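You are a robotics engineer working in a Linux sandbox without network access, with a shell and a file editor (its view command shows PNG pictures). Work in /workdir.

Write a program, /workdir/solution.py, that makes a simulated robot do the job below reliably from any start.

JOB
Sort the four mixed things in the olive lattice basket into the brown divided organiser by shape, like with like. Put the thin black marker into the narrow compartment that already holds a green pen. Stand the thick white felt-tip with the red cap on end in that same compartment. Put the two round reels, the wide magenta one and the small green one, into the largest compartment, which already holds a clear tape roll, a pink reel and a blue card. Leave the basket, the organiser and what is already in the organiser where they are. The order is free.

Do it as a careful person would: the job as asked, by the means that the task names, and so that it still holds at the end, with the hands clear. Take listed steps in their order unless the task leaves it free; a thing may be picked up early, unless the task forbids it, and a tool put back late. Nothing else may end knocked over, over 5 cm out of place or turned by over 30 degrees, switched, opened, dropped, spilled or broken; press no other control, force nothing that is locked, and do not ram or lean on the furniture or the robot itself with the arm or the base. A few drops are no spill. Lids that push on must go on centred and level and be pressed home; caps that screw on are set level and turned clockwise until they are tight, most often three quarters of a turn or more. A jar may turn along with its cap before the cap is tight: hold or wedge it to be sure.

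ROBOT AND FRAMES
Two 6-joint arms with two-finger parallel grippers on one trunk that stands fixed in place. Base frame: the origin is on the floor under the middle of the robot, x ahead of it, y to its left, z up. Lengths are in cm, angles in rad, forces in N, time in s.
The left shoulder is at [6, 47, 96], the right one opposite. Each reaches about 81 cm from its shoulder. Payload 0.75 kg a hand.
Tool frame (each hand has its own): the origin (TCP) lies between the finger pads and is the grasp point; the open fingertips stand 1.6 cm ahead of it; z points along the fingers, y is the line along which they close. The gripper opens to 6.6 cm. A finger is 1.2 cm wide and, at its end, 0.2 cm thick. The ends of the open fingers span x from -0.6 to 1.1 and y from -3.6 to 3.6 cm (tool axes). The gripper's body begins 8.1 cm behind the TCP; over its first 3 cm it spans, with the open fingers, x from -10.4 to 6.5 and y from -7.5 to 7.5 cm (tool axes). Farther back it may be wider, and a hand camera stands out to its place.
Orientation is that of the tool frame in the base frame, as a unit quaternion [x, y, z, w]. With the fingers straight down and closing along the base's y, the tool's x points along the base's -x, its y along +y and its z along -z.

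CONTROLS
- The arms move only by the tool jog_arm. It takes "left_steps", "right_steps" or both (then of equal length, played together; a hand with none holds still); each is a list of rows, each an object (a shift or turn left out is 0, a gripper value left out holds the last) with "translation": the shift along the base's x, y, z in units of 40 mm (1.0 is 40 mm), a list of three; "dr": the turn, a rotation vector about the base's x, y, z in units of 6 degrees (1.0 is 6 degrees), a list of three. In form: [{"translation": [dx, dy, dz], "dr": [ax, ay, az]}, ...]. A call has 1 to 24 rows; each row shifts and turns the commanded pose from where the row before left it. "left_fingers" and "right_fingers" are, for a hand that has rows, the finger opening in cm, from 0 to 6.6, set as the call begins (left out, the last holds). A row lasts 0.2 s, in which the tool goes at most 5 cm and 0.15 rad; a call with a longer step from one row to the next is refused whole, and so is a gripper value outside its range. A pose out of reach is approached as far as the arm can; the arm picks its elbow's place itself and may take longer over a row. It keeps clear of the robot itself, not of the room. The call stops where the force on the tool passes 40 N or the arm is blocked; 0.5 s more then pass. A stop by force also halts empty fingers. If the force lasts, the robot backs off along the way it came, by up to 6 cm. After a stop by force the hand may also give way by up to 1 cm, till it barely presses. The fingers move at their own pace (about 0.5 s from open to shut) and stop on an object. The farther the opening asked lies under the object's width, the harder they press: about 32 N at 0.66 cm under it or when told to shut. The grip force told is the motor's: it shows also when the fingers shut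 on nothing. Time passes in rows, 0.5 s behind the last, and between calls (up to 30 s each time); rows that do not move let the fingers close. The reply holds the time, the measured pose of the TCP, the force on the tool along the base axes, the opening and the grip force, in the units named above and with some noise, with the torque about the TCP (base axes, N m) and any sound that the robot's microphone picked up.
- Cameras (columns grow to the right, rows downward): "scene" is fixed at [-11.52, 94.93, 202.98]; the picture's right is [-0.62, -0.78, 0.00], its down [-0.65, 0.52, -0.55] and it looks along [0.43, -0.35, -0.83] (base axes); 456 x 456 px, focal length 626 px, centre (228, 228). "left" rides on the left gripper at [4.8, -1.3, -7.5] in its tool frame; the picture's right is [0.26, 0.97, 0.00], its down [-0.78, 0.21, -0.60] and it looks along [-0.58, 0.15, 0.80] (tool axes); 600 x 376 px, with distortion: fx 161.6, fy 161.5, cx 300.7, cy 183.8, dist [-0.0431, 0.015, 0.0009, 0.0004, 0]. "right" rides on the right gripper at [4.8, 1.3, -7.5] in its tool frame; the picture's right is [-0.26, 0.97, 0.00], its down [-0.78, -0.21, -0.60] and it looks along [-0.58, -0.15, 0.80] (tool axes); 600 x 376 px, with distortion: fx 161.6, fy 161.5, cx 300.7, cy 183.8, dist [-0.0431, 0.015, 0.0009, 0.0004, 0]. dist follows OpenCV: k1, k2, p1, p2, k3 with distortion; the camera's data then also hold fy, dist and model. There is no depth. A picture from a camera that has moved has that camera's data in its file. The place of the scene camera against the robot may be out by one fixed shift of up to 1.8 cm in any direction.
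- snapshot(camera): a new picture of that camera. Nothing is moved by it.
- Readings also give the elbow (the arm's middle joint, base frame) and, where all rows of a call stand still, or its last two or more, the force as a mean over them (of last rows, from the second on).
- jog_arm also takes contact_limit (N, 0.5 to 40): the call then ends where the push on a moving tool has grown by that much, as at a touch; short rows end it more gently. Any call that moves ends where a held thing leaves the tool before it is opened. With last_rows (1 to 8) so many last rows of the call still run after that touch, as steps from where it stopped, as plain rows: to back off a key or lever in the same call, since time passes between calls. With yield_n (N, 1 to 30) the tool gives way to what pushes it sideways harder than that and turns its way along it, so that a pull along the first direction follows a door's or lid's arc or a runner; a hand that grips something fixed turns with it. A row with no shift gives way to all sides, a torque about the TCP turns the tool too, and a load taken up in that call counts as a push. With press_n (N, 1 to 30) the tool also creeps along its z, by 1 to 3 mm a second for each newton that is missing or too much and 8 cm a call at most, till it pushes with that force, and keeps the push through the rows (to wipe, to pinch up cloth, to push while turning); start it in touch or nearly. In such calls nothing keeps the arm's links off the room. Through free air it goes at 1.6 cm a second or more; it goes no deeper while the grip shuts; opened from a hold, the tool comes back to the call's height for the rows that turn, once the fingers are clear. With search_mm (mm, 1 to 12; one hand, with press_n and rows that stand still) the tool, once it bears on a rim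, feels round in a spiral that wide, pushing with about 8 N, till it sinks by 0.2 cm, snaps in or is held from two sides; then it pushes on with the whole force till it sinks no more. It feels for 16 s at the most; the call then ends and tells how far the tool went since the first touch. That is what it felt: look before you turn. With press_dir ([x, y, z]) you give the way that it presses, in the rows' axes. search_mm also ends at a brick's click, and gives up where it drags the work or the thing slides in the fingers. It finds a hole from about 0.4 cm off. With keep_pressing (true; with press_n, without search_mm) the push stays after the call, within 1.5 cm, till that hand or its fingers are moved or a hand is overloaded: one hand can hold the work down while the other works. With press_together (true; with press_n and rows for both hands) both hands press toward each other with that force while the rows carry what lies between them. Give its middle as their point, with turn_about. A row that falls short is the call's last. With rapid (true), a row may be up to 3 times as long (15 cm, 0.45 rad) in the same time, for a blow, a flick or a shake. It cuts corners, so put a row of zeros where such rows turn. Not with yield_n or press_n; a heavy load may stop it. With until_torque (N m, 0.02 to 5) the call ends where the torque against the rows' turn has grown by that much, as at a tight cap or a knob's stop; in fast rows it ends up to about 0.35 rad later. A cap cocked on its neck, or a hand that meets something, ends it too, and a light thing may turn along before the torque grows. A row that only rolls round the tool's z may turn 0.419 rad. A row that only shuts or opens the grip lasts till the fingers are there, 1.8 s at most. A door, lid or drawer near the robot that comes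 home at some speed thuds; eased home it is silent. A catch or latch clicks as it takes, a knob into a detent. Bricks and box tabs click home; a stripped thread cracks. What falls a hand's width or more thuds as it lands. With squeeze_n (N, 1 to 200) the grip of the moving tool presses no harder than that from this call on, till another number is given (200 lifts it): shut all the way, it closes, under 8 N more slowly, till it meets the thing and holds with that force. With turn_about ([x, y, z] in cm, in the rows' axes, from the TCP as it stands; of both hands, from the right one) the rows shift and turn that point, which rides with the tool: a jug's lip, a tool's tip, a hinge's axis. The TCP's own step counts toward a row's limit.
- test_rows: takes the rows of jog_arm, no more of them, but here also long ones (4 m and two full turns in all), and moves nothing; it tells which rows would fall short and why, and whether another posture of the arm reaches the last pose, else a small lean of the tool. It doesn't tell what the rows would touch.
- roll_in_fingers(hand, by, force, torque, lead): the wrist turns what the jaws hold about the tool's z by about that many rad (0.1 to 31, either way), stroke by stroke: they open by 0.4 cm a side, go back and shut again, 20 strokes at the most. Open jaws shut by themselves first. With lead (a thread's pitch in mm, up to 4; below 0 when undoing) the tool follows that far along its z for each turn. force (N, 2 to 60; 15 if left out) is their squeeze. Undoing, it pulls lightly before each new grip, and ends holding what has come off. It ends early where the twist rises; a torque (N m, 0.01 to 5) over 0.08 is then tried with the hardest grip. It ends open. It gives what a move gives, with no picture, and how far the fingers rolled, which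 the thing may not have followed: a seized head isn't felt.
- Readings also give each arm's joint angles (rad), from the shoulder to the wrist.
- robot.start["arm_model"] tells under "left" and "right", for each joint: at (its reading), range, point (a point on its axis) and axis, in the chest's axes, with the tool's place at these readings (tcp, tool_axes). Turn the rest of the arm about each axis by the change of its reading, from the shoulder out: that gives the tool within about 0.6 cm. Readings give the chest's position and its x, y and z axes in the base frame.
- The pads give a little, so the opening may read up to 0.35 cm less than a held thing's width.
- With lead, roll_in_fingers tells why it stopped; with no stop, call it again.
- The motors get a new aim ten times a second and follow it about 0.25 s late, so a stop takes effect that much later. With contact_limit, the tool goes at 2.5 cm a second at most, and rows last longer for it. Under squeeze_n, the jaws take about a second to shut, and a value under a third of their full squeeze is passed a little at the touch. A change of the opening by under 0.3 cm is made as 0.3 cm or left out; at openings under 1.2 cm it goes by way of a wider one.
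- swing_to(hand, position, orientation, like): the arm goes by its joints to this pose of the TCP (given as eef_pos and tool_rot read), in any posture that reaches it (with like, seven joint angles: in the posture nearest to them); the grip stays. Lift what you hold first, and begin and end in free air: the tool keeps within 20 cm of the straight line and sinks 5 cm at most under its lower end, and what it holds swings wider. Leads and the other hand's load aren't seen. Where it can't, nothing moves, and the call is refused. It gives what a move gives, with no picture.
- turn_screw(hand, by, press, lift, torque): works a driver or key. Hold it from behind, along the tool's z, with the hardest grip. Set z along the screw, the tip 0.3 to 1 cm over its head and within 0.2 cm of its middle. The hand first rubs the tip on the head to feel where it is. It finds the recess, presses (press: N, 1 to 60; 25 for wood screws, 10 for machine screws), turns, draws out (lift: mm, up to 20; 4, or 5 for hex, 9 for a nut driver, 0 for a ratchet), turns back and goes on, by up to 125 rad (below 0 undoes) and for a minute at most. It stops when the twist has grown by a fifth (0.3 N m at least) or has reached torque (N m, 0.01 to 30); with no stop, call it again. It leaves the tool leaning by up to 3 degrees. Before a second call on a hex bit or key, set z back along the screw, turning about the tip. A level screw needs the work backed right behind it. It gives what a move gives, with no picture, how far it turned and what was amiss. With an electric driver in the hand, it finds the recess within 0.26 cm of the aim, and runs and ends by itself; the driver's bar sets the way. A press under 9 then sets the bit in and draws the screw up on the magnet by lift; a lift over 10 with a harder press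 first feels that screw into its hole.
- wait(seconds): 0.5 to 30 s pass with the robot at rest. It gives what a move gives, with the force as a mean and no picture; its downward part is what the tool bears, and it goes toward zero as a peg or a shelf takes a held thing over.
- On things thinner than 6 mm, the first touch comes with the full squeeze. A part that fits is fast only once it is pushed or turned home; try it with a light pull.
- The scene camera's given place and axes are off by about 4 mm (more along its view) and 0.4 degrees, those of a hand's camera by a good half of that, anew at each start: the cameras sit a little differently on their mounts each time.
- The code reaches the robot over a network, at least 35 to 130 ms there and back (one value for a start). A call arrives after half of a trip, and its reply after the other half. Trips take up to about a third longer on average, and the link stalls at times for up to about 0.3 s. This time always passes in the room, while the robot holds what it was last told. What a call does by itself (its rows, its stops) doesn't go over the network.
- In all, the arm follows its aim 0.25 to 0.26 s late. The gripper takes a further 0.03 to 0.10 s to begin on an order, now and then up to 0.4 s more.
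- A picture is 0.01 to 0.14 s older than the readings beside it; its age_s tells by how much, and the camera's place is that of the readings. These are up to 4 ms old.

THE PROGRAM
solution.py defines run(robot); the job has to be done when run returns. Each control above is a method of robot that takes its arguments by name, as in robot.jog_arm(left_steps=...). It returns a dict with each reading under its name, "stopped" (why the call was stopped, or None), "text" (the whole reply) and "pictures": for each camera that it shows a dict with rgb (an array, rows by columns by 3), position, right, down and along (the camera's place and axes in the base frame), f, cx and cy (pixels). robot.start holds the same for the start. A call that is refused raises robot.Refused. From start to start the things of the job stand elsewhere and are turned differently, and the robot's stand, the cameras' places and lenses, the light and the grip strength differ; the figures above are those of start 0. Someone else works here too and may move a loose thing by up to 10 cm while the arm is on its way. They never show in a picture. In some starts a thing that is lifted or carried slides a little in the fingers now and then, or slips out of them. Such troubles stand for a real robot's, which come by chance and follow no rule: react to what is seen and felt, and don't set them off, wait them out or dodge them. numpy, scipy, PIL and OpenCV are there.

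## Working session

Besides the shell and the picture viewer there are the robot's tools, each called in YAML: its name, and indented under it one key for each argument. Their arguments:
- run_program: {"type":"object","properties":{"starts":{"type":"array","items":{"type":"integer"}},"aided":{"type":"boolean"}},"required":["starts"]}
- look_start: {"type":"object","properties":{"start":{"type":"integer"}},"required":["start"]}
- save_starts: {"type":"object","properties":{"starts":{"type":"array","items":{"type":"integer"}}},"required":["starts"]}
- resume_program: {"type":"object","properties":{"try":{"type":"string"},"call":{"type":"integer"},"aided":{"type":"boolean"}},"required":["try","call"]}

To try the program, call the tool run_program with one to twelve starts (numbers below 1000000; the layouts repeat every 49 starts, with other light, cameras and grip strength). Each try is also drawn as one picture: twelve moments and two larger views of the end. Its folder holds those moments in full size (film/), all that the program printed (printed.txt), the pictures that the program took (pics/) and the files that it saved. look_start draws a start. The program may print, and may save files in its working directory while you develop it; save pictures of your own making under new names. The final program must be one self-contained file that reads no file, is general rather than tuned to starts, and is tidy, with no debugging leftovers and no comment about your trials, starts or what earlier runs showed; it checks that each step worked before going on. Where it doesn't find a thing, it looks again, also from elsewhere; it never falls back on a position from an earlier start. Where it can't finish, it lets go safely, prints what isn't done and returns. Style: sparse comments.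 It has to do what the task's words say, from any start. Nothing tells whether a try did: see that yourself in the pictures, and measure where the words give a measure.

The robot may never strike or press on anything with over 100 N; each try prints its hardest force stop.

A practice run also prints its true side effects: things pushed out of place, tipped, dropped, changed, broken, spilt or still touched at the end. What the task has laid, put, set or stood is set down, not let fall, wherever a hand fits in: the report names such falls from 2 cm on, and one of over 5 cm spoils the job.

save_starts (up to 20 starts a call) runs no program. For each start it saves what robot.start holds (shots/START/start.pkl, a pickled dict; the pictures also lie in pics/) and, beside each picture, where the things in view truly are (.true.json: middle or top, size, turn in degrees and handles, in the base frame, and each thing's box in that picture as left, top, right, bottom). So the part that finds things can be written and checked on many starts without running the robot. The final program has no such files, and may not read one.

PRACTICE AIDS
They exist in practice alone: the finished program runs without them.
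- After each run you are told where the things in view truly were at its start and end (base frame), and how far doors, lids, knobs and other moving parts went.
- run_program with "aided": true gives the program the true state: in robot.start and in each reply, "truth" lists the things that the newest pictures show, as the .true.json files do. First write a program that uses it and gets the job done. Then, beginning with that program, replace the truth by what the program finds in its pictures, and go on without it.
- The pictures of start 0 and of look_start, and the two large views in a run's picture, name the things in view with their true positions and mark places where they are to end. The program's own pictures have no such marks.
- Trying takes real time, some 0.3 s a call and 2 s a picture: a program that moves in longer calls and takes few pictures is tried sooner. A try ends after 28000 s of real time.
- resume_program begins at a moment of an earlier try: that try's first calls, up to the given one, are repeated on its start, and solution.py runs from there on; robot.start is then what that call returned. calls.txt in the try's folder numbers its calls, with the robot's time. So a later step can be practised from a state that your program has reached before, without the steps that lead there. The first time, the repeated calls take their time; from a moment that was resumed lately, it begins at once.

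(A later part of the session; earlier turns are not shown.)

```bash
cd /workdir && cat src/a_base.py src/b_shapes.py src/c_view.py
```

```text
import copy
import functools
import itertools
import operator
from collections import namedtuple

import cv2
import numpy as np
from scipy.spatial.transform import Rotation

UP = np.array([0.0, 0.0, 1.0])
TABLE = 76.0
TRUNK = ((-20, -55, 70), (16, 55, 82))
first = operator.itemgetter(0)


# ---------------------------------------------------------------- geometry

def unit(v):
    v = np.asarray(v, float)
    return v / np.maximum(np.linalg.norm(v, axis=-1, keepdims=True), 1e-9)


def rot(v):
    return cv2.Rodrigues(np.asarray(v, float))[0]


def rotvec(r):
    return Rotation.from_matrix(r).as_rotvec()


def pose(p=(0, 0, 0), r=None):
    t = np.eye(4)
    t[:3, 3] = p
    if r is not None:
        t[:3, :3] = r
    return t


def flat_pose(x, y, yaw, z=TABLE):
    return pose((x, y, z), rot(yaw * UP))


def inv(t):
    return pose(-t[:3, :3].T @ t[:3, 3], t[:3, :3].T)


def apply(t, pts):
    return np.asarray(pts, float) @ t[:3, :3].T + t[:3, 3]


def shifted(t, d):
    return pose(t[:3, 3] + d, t[:3, :3])


def nudged(t, d):
    """t shifted by d[:3] and turned about its own origin by d[3:], in the outer axes."""
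    return pose(t[:3, 3] + d[:3], rot(d[3:]) @ t[:3, :3])


def gap(a, b):
    """The d with nudged(a, d) == b."""
    return np.r_[b[:3, 3] - a[:3, 3], rotvec(b[:3, :3] @ a[:3, :3].T)]


def apart(a, b):
    return np.linalg.norm(gap(a, b) * (1, 1, 1, 5, 5, 5))


def axes(x, z):
    z = unit(z)
    x = unit(x - z * np.dot(x, z))
    return np.c_[x, np.cross(z, x), z]


def heading(a):
    return np.array([np.cos(a), np.sin(a), 0.0])


def line(a, b, step):
    a, b = np.asarray(a, float), np.asarray(b, float)
    n = max(1, int(round(np.linalg.norm(b - a) / step)))
    return a + (np.arange(n)[:, None] + 0.5) / n * (b - a)


def ring(radius, z, n=48):
    a = np.arange(n) * 2 * np.pi / n
    return np.c_[radius * np.cos(a), radius * np.sin(a), np.full(n, z)]


def at_height(poly, z):
    return np.c_[poly, np.full(len(poly), z)]


def on_level(grid, z):
    return np.dstack([grid, np.full(grid.shape[:2], z)])


def corners(lo, hi):
    return np.array(list(itertools.product(*zip(lo, hi))), float)


def sides(poly):
    return zip(poly, np.roll(poly, -1, axis=0))


def both(a, b):
    """Signed distance to the common part of two shapes that meet at a right angle."""
    return np.hypot(np.maximum(a, 0), np.maximum(b, 0)) + np.minimum(np.maximum(a, b), 0)


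def span(x, lo, hi):
    return np.maximum(lo - x, x - hi)


def polygon_gap(p, poly):
    """Signed distance to a convex anticlockwise polygon."""
    d = [(p[..., :2] - a) @ unit([b[1] - a[1], a[0] - b[0]]) for a, b in sides(np.asarray(poly, float))]
    return np.max(d, axis=0)


def box_gap(p, lo, hi):
    d = span(p, np.array(lo), np.array(hi))
    return both(both(d[..., 0], d[..., 1]), d[..., 2])


def rod_gap(p, a, b, radius):
    a, b = np.asarray(a, float), np.asarray(b, float)
    s = np.clip((p - a) @ (b - a) / np.dot(b - a, b - a), 0, 1)
    return np.linalg.norm(p - a - s[..., None] * (b - a), axis=-1) - radius


def drum_gap(p, middle, axis, radius, length):
    h = (p - middle) @ axis
    r = np.linalg.norm(p - middle - h[..., None] * axis, axis=-1)
    return both(r - radius, np.abs(h) - length / 2)


# ---------------------------------------------------------------- the gripper's shape (tool frame)

TIP = np.array([0.32, 0.0, 1.6])
# Sections of a finger: distance behind the tip, x from, x to, inner and outer y beyond half the opening.
FINGER = np.array([[0.0, -0.16, 0.80, 0.00, 0.22],
                   [2.5, -1.02, 1.32, 0.22, 1.27],
                   [4.6, -1.74, 1.80, 0.41, 2.10],
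                   [5.3, -1.98, 2.25, 0.48, 2.35],
                   [5.8, -2.15, 2.55, 0.52, 2.50],
                   [6.3, -2.35, 2.60, 0.56, 2.58],
                   [6.9, -2.45, 2.50, 0.62, 2.60],
                   [7.3, -2.00, 2.20, 0.65, 2.60],
                   [9.2, -2.00, 2.20, 0.70, 2.60]])
# Rail, motor, wrist, camera, camera stalk, bracket and the block on it.
BODY = [((-2.3, -7.6, -10.3), (2.3, 7.6, -7.5)), ((-3.4, -3.0, -14.0), (3.4, 3.0, -8.8)),
        ((-3.0, -3.8, -23.0), (3.0, 3.8, -14.0)), ((4.0, -2.5, -9.4), (6.5, 2.5, -7.1)),
        ((2.3, -1.8, -9.4), (4.0, 1.8, -8.2)), ((-6.0, -2.0, -13.6), (-3.4, 2.0, -11.2)),
        ((-10.5, -2.4, -14.2), (-6.0, 2.4, -10.0))]


def finger_sections(width, side):
    return np.array([[(x, side * (width / 2 + y), TIP[2] - d) for x, y in ((x0, y0), (x1, y0), (x1, y1), (x0, y1))]
                     for d, x0, x1, y0, y1 in FINGER])


@functools.lru_cache(maxsize=64)
def finger_points(width, step=0.45):
    pts = []
    for side in (1, -1):
        sections = finger_sections(width, side)
        for lo, hi in zip(sections, sections[1:]):
            coarse = step * (1 if lo[0, 2] > -3.5 else 2)
            for s in np.linspace(0, 1, int(np.ceil((lo[0, 2] - hi[0, 2]) / coarse)), endpoint=False):
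                loop = lo + s * (hi - lo)
                pts += [loop] + [line(a, b, 2 * coarse) for a, b in sides(loop) if np.linalg.norm(b - a) > 1]
    return np.concatenate(pts)


def body_points(step=1.3):
    pts = []
    for lo, hi in BODY:
        p = np.array(list(itertools.product(*[np.linspace(a, b, 1 + int(np.ceil((b - a) / step)))
                                              for a, b in zip(lo, hi)])))
        pts.append(p[box_gap(p, lo, hi) > -1e-6])
    return np.concatenate(pts)


BODY_POINTS = body_points()


def fingertip_edges(width):
    edges = Edges()
    for side in (1, -1):
        tip, back = finger_sections(width, side)[:2]
        for a, b in ((tip[0], tip[1]), (back[0], tip[0]), (tip[2], back[2])):
            a, b = (b, a) if side > 0 else (a, b)
            edges.add_line(a + 0.08 * (b - a), b + 0.08 * (a - b), DARK, 0.14)
    return edges


def blot(view, points, margin=3):
    """Takes the outline of a convex set of points (camera frame) out of the picture's free part."""
    points = points[points[:, 2] > 0.2]
    if len(points) > 2:
        hull = cv2.convexHull(np.int32(np.round(view.pixels(points))))
        cv2.fillConvexPoly(view.free, hull, 0)
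        cv2.polylines(view.free, [hull], True, 0, 2 * margin)


def blot_fingers(view, width, mount):
    for side in (1, -1):
        sections = finger_sections(width, side)
        for lo, hi in zip(sections, sections[1:]):
            outline = np.concatenate([line(a, b, 0.2) for loop in (lo, hi) for a, b in sides(loop)] + [lo, hi])
            blot(view, apply(inv(mount), outline))
    view.free[-36:] = 0


# ---------------------------------------------------------------- the organiser
# Its frame lies on the table under the middle of the largest compartment, x away from the pen slot.

RIM, FLOOR = 6.6, 0.6
OUTER = np.array([(-13.3, -5.1), (9.05, -5.82), (9.1, 11.52), (-12.16, 13.03)])
SLOT = np.array([(-12.16, -3.8), (-8.44, -3.99), (-8.0, 4.68), (-11.61, 4.84)])
LARGE = np.array([(-7.27, -4.01), (6.97, -4.5), (7.01, 3.87), (-6.88, 4.65)])
STICK_BINS = (np.array([(-10.45, 7.27), (-0.09, 6.71), (0.11, 10.8), (-9.8, 11.37)]),
              np.array([(0.51, 6.63), (7.91, 6.19), (7.91, 10.23), (0.71, 10.64)]))
RIBBON = np.array([(-10.43, 3.72), (-2.37, -4.86), (-1.83, -4.41), (-9.9, 4.22)])
CARD = np.array([(-6.99, 2.65, 0.6), (-1.99, 2.22, 0.6), (-1.72, 4.96, 9.18), (-6.71, 5.11, 9.28)])
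GREEN_PEN = ((-9.17, 2.03, 1.15), (-9.5, -4.27, 7.45), 0.4)
TAPE = (np.array([3.03, -0.18, 4.6]), unit([1, 0, 0]), 4.05, 2.2)
STICKS = (((5.5, 6.2, 5.5), (9.2, 10.2, 8.7)), ((-3.2, 6.6, 5.5), (1.2, 10.6, 7.9)),
          ((-10.4, 7.0, 5.5), (-8.8, 10.4, 7.2)), ((-7.8, 10.4, 5.5), (-4.6, 11.9, 8.3)))


def walls_gap(p):
    hollow = np.min([polygon_gap(p, c) for c in (SLOT, LARGE) + STICK_BINS], axis=0)
    return both(np.maximum(polygon_gap(p, OUTER), -hollow), p[..., 2] - RIM)


def ribbon_gap(p):
    return both(polygon_gap(p, RIBBON), span(p[..., 2], RIM - 0.05, RIM + 0.35))


def contents_gap(p):
    frame = pose(CARD.mean(axis=0), axes(CARD[1] - CARD[0], np.cross(CARD[1] - CARD[0], CARD[3] - CARD[0])))
    card = box_gap(apply(inv(frame), p), (-2.55, -4.55, -0.1), (2.55, 4.55, 0.1))
    return np.min([card, drum_gap(p, *TAPE), rod_gap(p, *GREEN_PEN)] + [box_gap(p, *b) for b in STICKS], axis=0)


def organiser_gap(p):
    return np.min([walls_gap(p), ribbon_gap(p), contents_gap(p)], axis=0)


def add_prism_outline(edges, poly, low, high, eye, colour):
    faces = [np.cross(np.r_[b - a, 0], UP) @ (eye - np.r_[a, 0]) > 0 for a, b in sides(poly)]
    for i, (a, b) in enumerate(sides(poly)):
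        z = low if faces[i] else high
        a, b = a + 0.8 * unit(b - a), b + 0.8 * unit(a - b)
        edges.add_line(np.r_[a, z], np.r_[b, z], colour, 0.5)


def organiser_edges(eye):
    edges = Edges()
    for hollow in (SLOT, LARGE) + STICK_BINS:
        edges.add_loop(at_height(hollow, RIM)[::-1], BRIGHT)
    edges.keep(ribbon_gap(edges.p) > 0.25)
    edges.add_loop(at_height(RIBBON, RIM + 0.03), PINK, 0.3)
    add_prism_outline(edges, OUTER, 0.2, RIM - 0.2, eye, BROWN)
    return edges.keep(unhidden(edges.p, eye, lambda p: contents_gap(p) - 0.2, start=0.0))


# ---------------------------------------------------------------- pictures and edge fitting

# Colour directions (RGB) in which a surface stands out from what lies beside it.
BRIGHT = np.array([0.33, 0.33, 0.33])
DARK = -BRIGHT
BROWN = np.array([1.0, 0.0, -1.0])
OLIVE = np.array([0.1, 0.2, -0.9])
PINK = np.array([0.7, -1.0, 0.7])
MAGENTA = np.array([0.5, -0.6, 0.6])
GREEN = np.array([-1.0, 0.9, 0.0])
RED = np.array([0.9, -0.9, 0.0])
WHITE = np.array([0.0, 0.1, 0.7])


def sample(img, uv, border=0):
    flat = np.asarray(uv, np.float32).reshape(-1, 2)
    padded = np.pad(flat, ((0, 256 - len(flat) % 256), (0, 0))).reshape(-1, 256, 2)
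    out = cv2.remap(img, padded, None, cv2.INTER_LINEAR, borderValue=[border] * 4)
    return out.reshape((-1,) + img.shape[2:])[:len(flat)].reshape(uv.shape[:-1] + img.shape[2:])


class View:
    """A picture with its lens, its place and its colour slopes."""

    def __init__(self, pic):
        self.rgb = np.asarray(pic["rgb"], np.float32)
        self.f = np.array([pic["f"], pic.get("fy", pic["f"])])
        self.centre = np.array([pic["cx"], pic["cy"]])
        self.dist = np.array(pic.get("dist", np.zeros(5)), float)
        self.given_place = pose(pic["position"], axes(np.array(pic["right"]), pic["along"]))
        self.owner = self.joints = None
        self.free = np.ones(self.rgb.shape[:2], np.float32)
        soft = cv2.GaussianBlur(self.rgb, (0, 0), 0.7)
        level = cv2.GaussianBlur(self.rgb, (0, 0), 4) + 25
        self.slope = [cv2.Sobel(soft, cv2.CV_32F, dx, 1 - dx) / (8 * level) for dx in (1, 0)]

    def attach(self, owner):
        """From now on the camera's place follows what is known of its owner."""
        self.owner, self.joints = owner, owner.joints

    @property
    def place(self):
        return self.owner.camera(self.joints) if self.owner else self.given_place

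    def hide(self, hulls, margin=2):
        for hull in hulls:
            blot(self, apply(inv(self.place), hull), margin)

    def without(self, hulls, margin=1):
        view = copy.copy(self)
        view.free = self.free.copy()
        view.hide(hulls, margin)
        return view

    def pixels(self, p):
        """Pixels of points given in the camera's own frame; far outside for those out of sight."""
        z = np.maximum(p[..., 2], 1e-3)
        x, y = p[..., 0] / z, p[..., 1] / z
        k1, k2, p1, p2, k3 = self.dist
        r = np.minimum(x * x + y * y, 7)
        g = 1 + r * (k1 + r * (k2 + r * k3))
        xy = np.stack([x * g + 2 * p1 * x * y + p2 * (r + 2 * x * x),
                       y * g + 2 * p2 * x * y + p1 * (r + 2 * y * y)], -1)
        return np.clip(self.centre + self.f * xy, -5000, 5000)

    def project(self, p):
        return self.pixels(apply(inv(self.place), p))

    def sees(self, p):
        return sample(self.free, self.project(p)) > 0.99


class Edges:
    """Points on a model's edges. Seen from the camera, the coloured side lies left of the tangent."""

    def __init__(self):
        self.p, self.t, self.colour = np.zeros((3, 0, 3))

    def add(self, p, t, colour):
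        self.p = np.r_[self.p, p]
        self.t = np.r_[self.t, np.broadcast_to(unit(t), p.shape)]
        self.colour = np.r_[self.colour, np.broadcast_to(colour, p.shape)]

    def add_facing(self, p, t, inward, eye, colour):
        left = np.sum(np.cross(eye - p, t) * inward, axis=1, keepdims=True)
        self.add(p, np.where(left > 0, 1, -1) * t, colour)

    def add_line(self, a, b, colour, step=0.4):
        self.add(line(a, b, step), np.subtract(b, a), colour)

    def add_loop(self, poly, colour, step=0.4):
        for a, b in sides(poly):
            self.add_line(a, b, colour, step)

    def keep(self, mask):
        self.p, self.t, self.colour = self.p[mask], self.t[mask], self.colour[mask]
        return self


def unhidden(p, eye, gap_of, reach=12.0, start=0.6, depth=0.08):
    """Which points have a line of sight to the eye past the solid with signed distance gap_of."""
    way = eye - p
    s = np.minimum(np.arange(start, reach, 0.3)[None], np.linalg.norm(way, axis=1)[:, None])
    return gap_of(p[:, None] + s[..., None] * unit(way)[:, None]).min(axis=1, initial=9) > -depth


def edge_profiles(view, edges, to_camera, offsets):
    uv = view.pixels(apply(to_camera, edges.p))
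    t = unit(view.pixels(apply(to_camera, edges.p + 0.05 * edges.t)) - uv)
    normal = np.c_[t[:, 1], -t[:, 0]]
    spots = uv[:, None] + offsets[None, :, None] * normal[:, None]
    slope = sum(sample(g, spots) * normal[:, None, i:i + 1] for i, g in enumerate(view.slope))
    strength = np.einsum("nkc,nc->nk", slope, edges.colour) * (sample(view.free, spots) > 0.5)
    return uv, normal, strength


def settle(view, edges, placing, sigma, d, reaches, roughness):
    """Draws the model's edges onto the picture's; placing(d) takes the model to the camera's frame."""
    info = np.diag(sigma ** -2.0)
    rows = np.arange(len(edges.p))
    for reach in reaches:
        step = max(0.5, reach / 8)
        offsets = np.arange(-2 * reach - step, 2 * reach + step + 1e-6, step)
        uv, normal, s = edge_profiles(view, edges, placing(d), offsets)
        mid = s[:, 1:-1]
        worth = np.where((mid >= s[:, :-2]) & (mid > s[:, 2:]), np.minimum(mid, 0.1 + 0.3 * mid), 0)
        k = np.argmax(worth * np.exp(-0.5 * (offsets[1:-1] / reach) ** 2), axis=1) + 1
        a, b, c = s[rows, k - 1], s[rows, k], s[rows, k + 1]
        miss = offsets[k] + step * np.clip(0.5 * (a - c) / np.minimum(a - 2 * b + c, -1e-6), -1, 1)
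        trust = np.clip((worth[rows, k - 1] - 0.015) / 0.06, 0, 1)
        jac = np.stack([np.sum((view.pixels(apply(placing(d + 1e-3 * e), edges.p)) - uv) * normal, 1) / 1e-3
                        for e in np.eye(len(d))], 1)
        scale = max(0.6 * roughness, 0.4 * reach)
        move = np.zeros(len(d))
        for width in (2.5 * scale, 1.5 * scale, scale):
            w = trust / (1 + ((miss - jac @ move) / width) ** 2) ** 2 / (2 * scale) ** 2
            info = jac.T @ (jac * w[:, None]) + np.diag(sigma ** -2.0)
            move = np.linalg.solve(info, jac.T @ (w * miss) - d / sigma ** 2)
        d = d + move
    return d, np.linalg.inv(info)


def edge_match(view, edges, to_camera):
    """The share of the model's edges that the picture bears out."""
    s = edge_profiles(view, edges, to_camera, np.array([-0.7, 0, 0.7]))[2].max(axis=1)
    return float(np.mean(np.clip(s / 0.08, 0, 1)))


def fit(view, edges_from, placing, sigma, tries=1, reach=4.0, roughness=1.0):
    """Best placing(d) within the spread sigma. Returns d, the match (0 to 1) and d's covariance."""
    sigma = np.asarray(sigma, float)

    def visible(d):
        edges = edges_from(inv(placing(d))[:3, 3])
        if len(edges.p):
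            edges.keep(sample(view.free, view.pixels(apply(placing(d), edges.p))) > 0.99)
        return edges

    def merit(edges, d):
        return edge_match(view, edges, placing(d)) - 0.004 * np.sum((d / sigma) ** 2)

    zero = np.zeros(len(sigma))
    edges = visible(zero)
    if len(edges.p) < 8:
        return zero, 0.0, np.diag(sigma ** 2)
    starts = [zero] + list(np.random.default_rng(0).normal(size=(tries - 1, len(sigma))) * sigma * 0.8)
    found = [settle(view, edges, placing, sigma, d, reach * np.array([1.5, 1, 0.7, 0.5, 0.4]), 1)[0] for d in starts]
    results = []
    for d in sorted(found, key=lambda d: -merit(edges, d))[:3]:
        edges = visible(d)
        if len(edges.p) >= 8:
            d, cov = settle(view, edges, placing, sigma, d, roughness * np.array([2, 1.5, 1.5, 1, 1]), roughness)
            results.append((merit(edges, d), d, edge_match(view, edges, placing(d)), cov))
    return max(results, key=lambda r: r[0])[1:] if results else (zero, 0.0, np.diag(sigma ** 2))
```

```bash
cd /workdir && cat src/d_items.py src/e_kin.py src/f_belief.py src/g_search.py
```

```text
# ---------------------------------------------------------------- the items of the job

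# A way to take a thing: the tool's pose, the opening before and after, and how much it is to be avoided.
Grip = namedtuple("Grip", "tool opening width cost")


def pinch(point, x, z, depth):
    """The tool pose that has the point between the fingers, depth behind their tips."""
    return pose(point, axes(x, z)) @ pose(depth * UP - TIP)


class Item:
    """Something with a pose in the room, an outline (edges) and a signed distance (own_gap)."""
    pose = None
    roughness = 1.0
    dark = False

    def nudge(self, d):
        if self.pose is not None:
            self.pose = nudged(self.pose, d)

    def gap(self, p):
        return self.own_gap(apply(inv(self.pose), p))


class Container(Item):
    def covers(self, xy):
        return polygon_gap(apply(inv(self.pose), np.r_[xy[:2], TABLE]), self.outline) < 0

    def placed_hulls(self, solid=False):
        block = [np.r_[at_height(self.outline, 0), at_height(self.outline, self.height)]]
        return [apply(self.pose, hull) for hull in self.hulls() + (block if solid else [])]


class Organiser(Container):
    name = "organiser"
    outline, height, floor = OUTER, RIM, FLOOR
    edges = staticmethod(organiser_edges)
    CORNER, STEP = np.array([-16.0, -9.0, 0.0]), 0.15

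    def __init__(self):
        x, y, self.heights = [np.arange(lo, hi, self.STEP) for lo, hi in zip(self.CORNER, (12, 16, 15))]
        self.ground = np.stack(np.meshgrid(x, y, indexing="ij"), -1)
        self.field, self.ribbon_field = self.tabulate(organiser_gap), self.tabulate(ribbon_gap)

    def tabulate(self, gap_of):
        return np.stack([np.float32(gap_of(on_level(self.ground, z))) for z in self.heights], -1)

    def hulls(self):
        return [np.r_[at_height(OUTER, 0), at_height(OUTER, RIM)], CARD] + [corners(*box) for box in STICKS]

    def own_gap(self, p):
        cell = np.rint((p - self.CORNER) / self.STEP).astype(np.int32)
        inside = np.clip(cell, 0, np.array(self.field.shape) - 1)
        beyond = np.abs(cell - inside).max(axis=-1) * self.STEP
        return self.field[inside[..., 0], inside[..., 1], inside[..., 2]] + beyond


class Basket(Container):
    """Its frame lies on the table under its middle, y toward the wider end."""
    name = "basket"
    height, floor = 4.6, 0.3
    roughness = 3.0
    HALF = np.array([(5.2, -10.8), (6.3, -10.1), (6.8, -8.6), (8.95, 5.8), (8.85, 8.0), (7.9, 9.9), (6.1, 10.9)])
    outline = np.r_[HALF, HALF[::-1] * (-1, 1)]

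    def hulls(self):
        return [np.r_[at_height(0.9 * np.array(side), self.floor), at_height(side, self.height)]
                for side in sides(self.outline)]

    def own_gap(self, p):
        side = polygon_gap(p, self.outline) + 0.8 * np.clip(1 - p[..., 2] / self.height, 0, 1)
        return both(np.abs(side + 0.15) - 0.2, p[..., 2] - self.height)

    def edges(self, eye):
        edges = Edges()
        for a, b in sides(self.outline):
            out = unit([b[1] - a[1], a[0] - b[0], 0])
            if (out - UP / self.height) @ (eye - np.r_[a, self.height]) < 0:
                edges.add_line(np.r_[a, self.height - 0.3], np.r_[b, self.height - 0.3], OLIVE, 0.5)
            else:
                edges.add_line(np.r_[a, 0.1] - out, np.r_[b, 0.1] - out, OLIVE, 0.5)
        return edges


class Thing(Item):
    """A loose thing, round about its z axis. Its parts are drums: from z, to z, radius, colour."""
    hole = patch_at = 0.0
    clings = False
    stances = ()

    def __init__(self):
        self.length = self.parts[-1][1] - self.parts[0][0]
        self.radius = max(part[2] for part in self.parts)
        self.ends = np.array([UP, -UP]) * max(self.length / 2, self.radius)
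        self.points = np.concatenate([ring(self.radius, z, int(8 + 8 * self.radius))
                                      for z in np.linspace(-0.5, 0.5, int(2 + self.length / 0.6)) * self.length])

    def own_gap(self, p):
        r = np.hypot(p[..., 0], p[..., 1])
        return both(span(r, self.hole or -9, self.radius), np.abs(p[..., 2]) - self.length / 2)

    def edges(self, eye):
        edges = Edges()
        away = np.hypot(eye[0], eye[1])
        for low, high, radius, colour in self.parts:
            middle = UP * (low + high) / 2
            for z in (low, high):
                p = ring(radius, z, int(16 + 16 * radius))
                near = np.sum((p * (1, 1, 0)) * (eye - p), axis=1) > 0
                end = abs(z) > self.length / 2 - 0.1
                p = p[near != (end and (eye[2] - z) * (z - middle[2]) > 0)]
                if end or colour is RED:
                    edges.add_facing(p, np.cross(UP, p), (middle - p) * (1 if end else UP), eye, colour)
            if self.hole and abs(eye[2]) > 0.4 * away:
                p = ring(self.hole, np.sign(eye[2]) * self.length / 2, 28)
                edges.add_facing(p, np.cross(UP, p), p * (1, 1, 0), eye, colour)
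            if not self.hole and away > 1.2 * radius:
                for turn in np.arccos(radius / away) * np.array([1, -1]):
                    out = radius * heading(np.arctan2(eye[1], eye[0]) + turn)
                    edges.add_facing(line(out + UP * low, out + UP * high, 0.4), UP, -out, eye, colour)
        return edges


class Reel(Thing):
    compartment, window = LARGE, ((-4.6, -2.2), (0.8, 2.2))
    release = 0.7
    falls, fall_costs = (0, 1.5, 1.8, 2.2, 3.7, 4.4), (0, 0.15, 0.4, 2.5, 4, 25)

    def lying(self, xy, floor, along):
        return [pose((*xy, floor + self.length / 2))]

    def slanted(self, xy, floor, along):
        return [pose((*xy, floor + self.length))] + [pose((*xy, floor + self.radius), axes(UP, heading(a)))
                                                     for a in np.arange(6) * np.pi / 6]

    def level(self, hold):
        """The pose in which it lies at the origin with the hand above it."""
        return pose(self.rest * UP, axes(np.array([1.0, 0, 0]), -np.sign(hold[2, 2]) * UP))

    def settled(self, at, support):
        """Likely resting poses in the organiser after a release at that pose, each with its spread."""
        return [(pose((*at[:2, 3], support + self.rest)), 0.6 * FLAT), (shifted(at, -0.7 * UP), 0.6 * ANYHOW)]

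    def lead(self, hold):
        return hold[:3, 3]

    def grips(self):
        middle, axis = self.pose[:3, 3], self.pose[:3, 2] * np.sign(self.pose[2, 2])
        if axis[2] < 0.6:
            up = unit(UP - axis * axis[2])
            for way, lean in itertools.product((1, -1), (-0.5, -0.25, 0, 0.25, 0.5)):
                z = rot(lean * axis) @ -up
                tool = pinch(middle - z * self.radius, way * np.cross(axis, z), z, 1.5)
                yield Grip(tool, self.length + 1.4, self.length, 1 + abs(lean))
            return
        for turn, lean in itertools.product(np.radians(np.arange(0, 360, 15)), (0, -0.25, 0.25, -0.5, 0.5)):
            x, y, _ = axes(heading(turn), -axis).T
            z = rot(lean * y) @ -axis
            for aside, depth, opening, width, cost in self.pinches:
                tool = pinch(middle + axis * self.length / 2 + aside * y, x, z, depth - 0.2 * abs(lean))
                yield Grip(tool, opening, width, cost + 3 * lean ** 2)

    def attitudes(self, hold):
        """Tool orientations over the organiser, each with its cost."""
        tilts = [np.zeros(3)] + [t * heading(a) for t in (0.2, 0.4, 0.6) for a in np.arange(8) * np.pi / 4]
        for tilt, turn in itertools.product(tilts, np.radians(np.arange(0, 360, 15))):
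            r = rot(tilt) @ axes(heading(turn), -UP)
            yield r, 0.5 * tilt @ tilt + 2 * min(1 - (r @ hold[:3, 2])[2] ** 2, 0.4)


class MagentaReel(Reel):
    """Too wide for the compartment with fingers round it, so one finger goes into its hole."""
    name, tint, patch = "magenta reel", "magenta", (6.0, 6.0)
    parts, hole = [(-0.8, 0.8, 3.0, MAGENTA)], 1.1
    pinches, clings = [(1.9, 0.9, 3.05, 2.0, 0), (-1.9, 0.9, 3.05, 2.0, 0)], True
    rest, target, par = 0.8, ((-2.6, -0.9), 2.0), 4.0


class GreenReel(Reel):
    name, tint, patch = "green reel", "green", (3.2, 3.2)
    parts, hole = [(-1.0, 1.0, 1.6, GREEN)], 0.55
    pinches = [(0, 1.3, 4.6, 3.2, 0), (0, 1.3, 4.0, 3.2, 0.2)]
    rest, target, par = 1.0, ((-2.0, -0.3), 1.5), 1.0


class Pen(Thing):
    """Taken near one end by a leaning hand, and stood in the slot so that it tips away from the ribbon."""
    compartment, window = SLOT, ((-11.4, -2.2), (-9.6, 3.4))
    rest = 0.15

    def lying(self, xy, floor, along):
        return [pose((*xy, floor + self.radius), axes(UP, way * along)) @ pose(-self.patch_at * UP)
                for way in ((1, -1) if self.patch_at else (1,))]

    def slanted(self, xy, floor, along):
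        return [shifted(at, UP) for at in self.lying(xy, floor, along)]

    def level(self, hold):
        return pose(self.radius * UP, axes(-UP, (1, 0, 0)) @ axes(hold[2, :3], UP).T)

    def settled(self, at, support):
        return [(at, 0.4 * ANYHOW)]

    def top(self, hold):
        """The direction, in the tool frame, toward the end that is held."""
        return hold[:3, 2] * np.sign((TIP - hold[:3, 3]) @ hold[:3, 2])

    def lead(self, hold):
        return hold[:3, 3] - self.top(hold) * self.length / 2

    def grips(self):
        middle, axis = self.pose[:3, 3], self.pose[:3, 2]
        up = unit(UP - axis * axis[2])
        for (along, cost), lean, spare in itertools.product(self.pinches, np.radians([-25, 0, 15, 22, 30, 38, 46]),
                                                            (1.3, 0.9)):
            foot = -np.sign(along) * axis
            depth = (self.radius - self.tip_lift - 0.48 * abs(np.sin(lean))) / np.cos(lean)
            tool = pinch(middle + along * axis, -foot, foot * np.sin(lean) - up * np.cos(lean), depth)
            yield Grip(tool, 2 * self.radius + spare, 2 * self.radius, cost + 3 * (lean - 0.42) ** 2)

    def attitudes(self, hold):
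        for (outward, lean, cost), turn in itertools.product(self.leans, np.radians(np.arange(0, 360, 10))):
            upright = axes(heading(turn), (-outward, -lean, 1))
            yield upright @ axes(np.array([0.0, 1.0, 0.0]), self.top(hold)).T, cost


class FeltTip(Pen):
    name, tint, patch, patch_at = "white felt-tip", "red", (1.8, 4.8), 4.3
    parts = [(-6.72, -5.95, 0.85, RED), (-5.95, 1.8, 0.85, WHITE), (2.0, 6.68, 0.9, RED)]
    pinches, tip_lift = [(1.0, 0), (3.0, 1.0), (5.0, 2.5), (-1.5, 2.0), (-3.5, 2.0)], 0.45
    release, berth = 1.0, 0.4
    leans, target, par = [(0.03, 0.18, 0)], ((-10.9, -1.75), 0.2), 4.2
    falls, fall_costs = (0, 0.2, 1.0, 2.5), (0, 0.05, 4, 25)
    # In the slot it stands in the corner, or has slid to a slant.
    stances = [pose(middle, axes(heading(0), way * np.array(axis))) for way in (1, -1)
               for middle, axis in (((-11.2, -3.0, 7.3), (-0.03, -0.1, 1)), ((-11.0, -0.9, 5.4), (0, -0.79, 0.61)))]


class Marker(Pen):
    name, tint, patch = "black marker", "black", (1.1, 7.6)
    parts, dark = [(-3.8, 3.8, 0.53, DARK)], True
    pinches, tip_lift = [(2.7, 0), (-2.7, 0), (3.05, 0.8), (-3.05, 0.8), (0.5, 4)], 0.12
    release, berth = 0.7, 0.0
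    leans = [(0.02, 0.2, 0), (0.02, 0.1, 0.3), (0.02, 0.35, 0.2), (0.15, 0.15, 0.3), (-0.15, 0.15, 0.4)]
    target, par = ((-10.9, 0.7), 0.7), 2.0
    falls, fall_costs = (0, 0.2, 1.1, 1.6), (0, 0.05, 2, 25)


# ---------------------------------------------------------------- the arms' kinematics
# Joints: turn, shoulder, elbow, forearm roll, wrist bend, tool roll. The wrist always bends the same way.

UPPER_ARM, UPPER_ARM_SLANT, FOREARM, HAND = np.hypot(6, 30), np.arctan2(6, 30), 30.0, 20.0
LOWEST = np.array([-2.0, -1.81, 0.2, -3.05, 0.2, -3.05])
HIGHEST = np.array([2.0, 1.22, 2.75, 3.05, 2.0, 3.05])


def turn_z(a):
    c, s = np.cos(a), np.sin(a)
    return np.array([[c, -s, 0], [s, c, 0], [0, 0, 1]])


def turn_y(a):
    c, s = np.cos(a), np.sin(a)
    return np.array([[c, 0, s], [0, 1, 0], [-s, 0, c]])


def forward(shoulder, q):
    plane = turn_z(q[0])
    forearm = plane @ turn_y(q[1] + q[2])
    wrist = shoulder + UPPER_ARM * (plane @ turn_y(q[1] + UPPER_ARM_SLANT))[:, 2] + FOREARM * forearm[:, 2]
    tool = forearm @ turn_z(q[3]) @ turn_y(q[4]) @ turn_z(q[5])
    return pose(wrist + HAND * tool[:, 2], tool)


def backward(shoulder, tool):
    wrist = tool[:3, 3] - HAND * tool[:3, 2] - shoulder
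    d = np.linalg.norm(wrist)
    turn, slope = np.arctan2(wrist[1], wrist[0]), np.arctan2(np.hypot(wrist[0], wrist[1]), wrist[2])
    upper = slope - np.arccos(np.clip((UPPER_ARM ** 2 + d * d - FOREARM ** 2) / (2 * UPPER_ARM * d), -1, 1))
    lower = slope + np.arccos(np.clip((FOREARM ** 2 + d * d - UPPER_ARM ** 2) / (2 * FOREARM * d), -1, 1))
    m = (turn_z(turn) @ turn_y(lower)).T @ tool[:3, :3]
    return np.array([turn, upper - UPPER_ARM_SLANT, lower - upper + UPPER_ARM_SLANT, np.arctan2(m[1, 2], m[0, 2]),
                     np.arccos(np.clip(m[2, 2], -1, 1)), np.arctan2(m[2, 1], -m[2, 0])])


def joint_room(q):
    """How far the joints are from their limits and from the stretched or straight-wristed arm."""
    return float(np.min(np.minimum(q - LOWEST - (0, 0, 0.2, 0, 0, 0), HIGHEST - q)))


# ---------------------------------------------------------------- what is known of the room

FLAT = np.array([1.0, 1.0, 0.03, 0.004, 0.004, 0.15])
ANYHOW = np.array([1.5, 1.5, 1.0, 0.3, 0.3, 0.3])


class Belief:
    """A Kalman filter over the errors of the arms, of the scene camera and of the items' poses."""

    def __init__(self, members):
        self.slots = {member: np.arange(6 * i, 6 * i + 6) for i, member in enumerate(members)}
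        self.cov = np.zeros((6 * len(members),) * 2)

    def loosen(self, member, sigma):
        self.cov[self.slots[member], self.slots[member]] += np.square(sigma)

    def restart(self, member, sigma):
        self.cov[self.slots[member]] = self.cov[:, self.slots[member]] = 0
        self.loosen(member, sigma)

    def assess(self, view, item, hidden_by, tries, share):
        """Fits the item's outline. Returns the match (None with under that share in sight) and a call to adopt it."""
        slots = np.r_[self.slots[view.owner], self.slots[item]]

        def seen(x):
            return inv(view.owner.camera(view.joints, x[:6])) @ nudged(item.pose, x[6:])

        def edges(eye):
            found = item.edges(eye)
            return found.keep(unhidden(apply(item.pose, found.p), apply(item.pose, eye), hidden_by))

        eye = apply(inv(item.pose), view.place[:3, 3])
        in_sight = view.sees(apply(item.pose, edges(eye).p))
        if in_sight.sum() < max(share * len(in_sight), min(0.25 * len(item.edges(eye).p), 30)):
            return None, None
        values, vectors = np.linalg.eigh(self.cov)
        root = vectors * np.sqrt(np.maximum(values, 0))
        jac = np.stack([gap(seen(np.zeros(12)), seen(1e-4 * e)) / 1e-4 for e in np.eye(12)], 1)
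        modes = root @ np.linalg.svd(jac @ root[slots], full_matrices=False)[2].T
        u, match, cov = fit(view, edges, lambda u: seen(modes[slots] @ u), np.ones(6), tries, 4, item.roughness)
        if item.dark and share:
            # One side of it alone looks like any dark border.
            body = view.pixels(apply(seen(modes[slots] @ u), line(*item.ends, 0.5)))
            if np.mean(sample(view.free, body) > 0.99) < 0.6:
                return None, None

        def adopt():
            for member, slot in self.slots.items():
                member.nudge(modes[slot] @ u)
            self.cov -= modes @ (np.eye(6) - cov) @ modes.T

        return match - 0.004 * u @ u, adopt


# ---------------------------------------------------------------- searching a picture

CELL = 0.5
MAP = np.stack(np.meshgrid(np.arange(5, 105, CELL), np.arange(-125, 125, CELL), indexing="ij"), -1)


def map_cells(p):
    cell = np.rint((p[..., :2] - MAP[0, 0]) / CELL).astype(int)
    cell = np.clip(cell, 0, np.array(MAP.shape[:2]) - 1)
    return cell[..., 0], cell[..., 1]


def balanced(view):
    """The picture in shares of its brightest colourless surface."""
    rgb = cv2.GaussianBlur(view.rgb, (0, 0), 0.6)
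    low = rgb.min(axis=2)
    return rgb / np.median(rgb[low >= np.percentile(low, 92)], axis=0)


def from_above(view, z):
    """The balanced colours of the level z on the map, and where they are in sight."""
    p = on_level(MAP, z)
    return sample(balanced(view), view.project(p)), view.sees(p)


def bare(rgb):
    """Where a map shows plain pale surface, lit or in shadow."""
    low, high = rgb.min(axis=2), rgb.max(axis=2)
    rough = cv2.morphologyEx(low, cv2.MORPH_BLACKHAT, np.ones((5, 5), np.uint8)) > 0.12
    return (low > np.maximum(0.78 * high, 0.3)) & (cv2.blur(np.float32(rough), (5, 5)) < 0.15)


def peaks(score, apart, count):
    score, found = score.copy(), []
    for _ in range(count):
        found.append(np.unravel_index(np.argmax(score), score.shape))
        cv2.circle(score, (int(found[-1][1]), int(found[-1][0])), int(apart), -9, -1)
    return found


def disc_mean(img, weight, inner, outer):
    r = np.arange(-outer, outer + CELL, CELL)
    r = np.hypot(r, r[:, None])
    kernel = np.float32((r >= inner) & (r <= outer))
    weight = np.float32(weight)
    return cv2.filter2D(np.float32(img) * weight, -1, kernel) / (cv2.filter2D(weight, -1, kernel) + 0.2 * kernel.sum())


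def container_seeds(view, count=6):
    """Middles of the busy patches of a container's size that have bare surface round them."""
    rgb, seen = from_above(view, TABLE + 3)
    busy = ~bare(rgb)
    score = disc_mean(busy, seen, 0, 10) * disc_mean(~busy, seen, 13, 17)
    score[np.hypot(MAP[..., 0] - 6, np.abs(MAP[..., 1]) - 47) > 78] = 0
    score[box_gap(on_level(MAP, TABLE), *TRUNK) < 6] = 0
    return [MAP[cell] for cell in peaks(score, 8 / CELL, count)]


def container_guesses(view, item, count=4):
    """Poses at which the container's outline meets the most edges; near its last place, if it had one."""
    middle = np.r_[(item.outline.min(axis=0) + item.outline.max(axis=0)) / 2, 0]
    shifts = np.array(list(itertools.product(np.arange(-5, 5.1, 0.5), repeat=2)))
    slopes = np.dstack([cv2.GaussianBlur(g, (0, 0), 1.0) * view.free[..., None] for g in view.slope])
    around = np.array(list(itertools.product((-10, 0, 10), repeat=2)))
    seeds = container_seeds(view) if item.pose is None else apply(item.pose, middle)[:2] + around
    guesses = []
    for seed, yaw in itertools.product(seeds, np.radians(np.arange(0, 360, 6))):
        at = flat_pose(*seed, yaw) @ pose(-middle)
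        edges = item.edges(apply(inv(at), view.place[:3, 3]))
        edges.keep(slice(None, None, 3))
        uv = view.project(apply(at, edges.p))
        t = unit(view.project(apply(at, edges.p + 0.05 * edges.t)) - uv)
        moved = view.project(at_height(seed + shifts, TABLE + 4)) - view.project(np.r_[seed, TABLE + 4])
        cell = np.clip(np.rint(uv + moved[:, None]).astype(int), 0, np.array(slopes.shape[1::-1]) - 1)
        weights = np.c_[edges.colour * t[:, 1:], -edges.colour * t[:, :1]]
        score = np.clip(np.einsum("snc,nc->sn", slopes[cell[..., 1], cell[..., 0]], weights), -0.02, 0.06).mean(axis=1)
        guesses.append((score.max(), shifted(at, np.r_[shifts[np.argmax(score)], 0])))
    best = []
    for _, at in sorted(guesses, key=lambda g: -g[0]):
        if len(best) < count and all(np.abs(gap(at, other) / (2, 2, 1, 1, 1, 0.25)).max() > 1 for other in best):
            best.append(at)
    return best


def tint_of(view, tint):
    """How strongly each pixel has this tint, from 0 to 1."""
    r, g, b = np.moveaxis(np.log(balanced(view) + 0.05), 2, 0)
    return np.clip({"magenta": np.minimum(r, b + 0.2) - g,
                    "green": 1.3 * (g - r),
                    "red": 1.2 * (r - g - 1.5 * np.abs(b - g)),
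                    "black": -0.6 * (r + 0.4 + 0.3 * np.maximum(r - b - 0.3, 0))}[tint], 0, 1)


def patches(view, thing, middle, reach, height, count=4):
    """Contrast, middle and direction of the places that look most like the thing's coloured patch."""
    step = 0.2
    tint = tint_of(view, thing.tint)
    across, along = (np.array(thing.patch) / step).astype(int)
    grid = np.stack(np.meshgrid(*[np.arange(-reach, reach, step)] * 2, indexing="ij"), -1)
    turns = np.radians(np.arange(0, 180, 10 if along > across else 180))
    scores, spots = [], []
    for turn in turns:
        p = apply(flat_pose(*middle, turn), on_level(grid, height + 1.4))
        uv = view.project(p)
        seen = np.float32(sample(view.free, uv) > 0.99)
        level = sample(tint, uv) * seen

        def mean(rows, columns):
            return cv2.blur(level, (columns, rows)) / np.maximum(cv2.blur(seen, (columns, rows)), 0.6)

        around = [np.roll(mean(along, 3), side * (across // 2 + 4), 1) for side in (1, -1)]
        around += [np.roll(mean(4, across), side * (along // 2 + 5), 0) for side in (1, -1)]
        scores.append(mean(int(0.85 * along), int(0.75 * across)) - (np.max(around, 0) + np.mean(around, 0)) / 2)
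        spots.append(p[..., :2])
    found = []
    for score, p, turn in zip(scores, spots, turns):
        found += [(score[cell], p[cell], heading(turn)) for cell in peaks(score, 2 / step, count)]
    best = []
    for patch in sorted(found, key=lambda f: -f[0]):
        if patch[0] > 0.08 and all(np.linalg.norm(patch[1] - other[1]) > 3 for other in best):
            best.append(patch)
    return best[:count]
```

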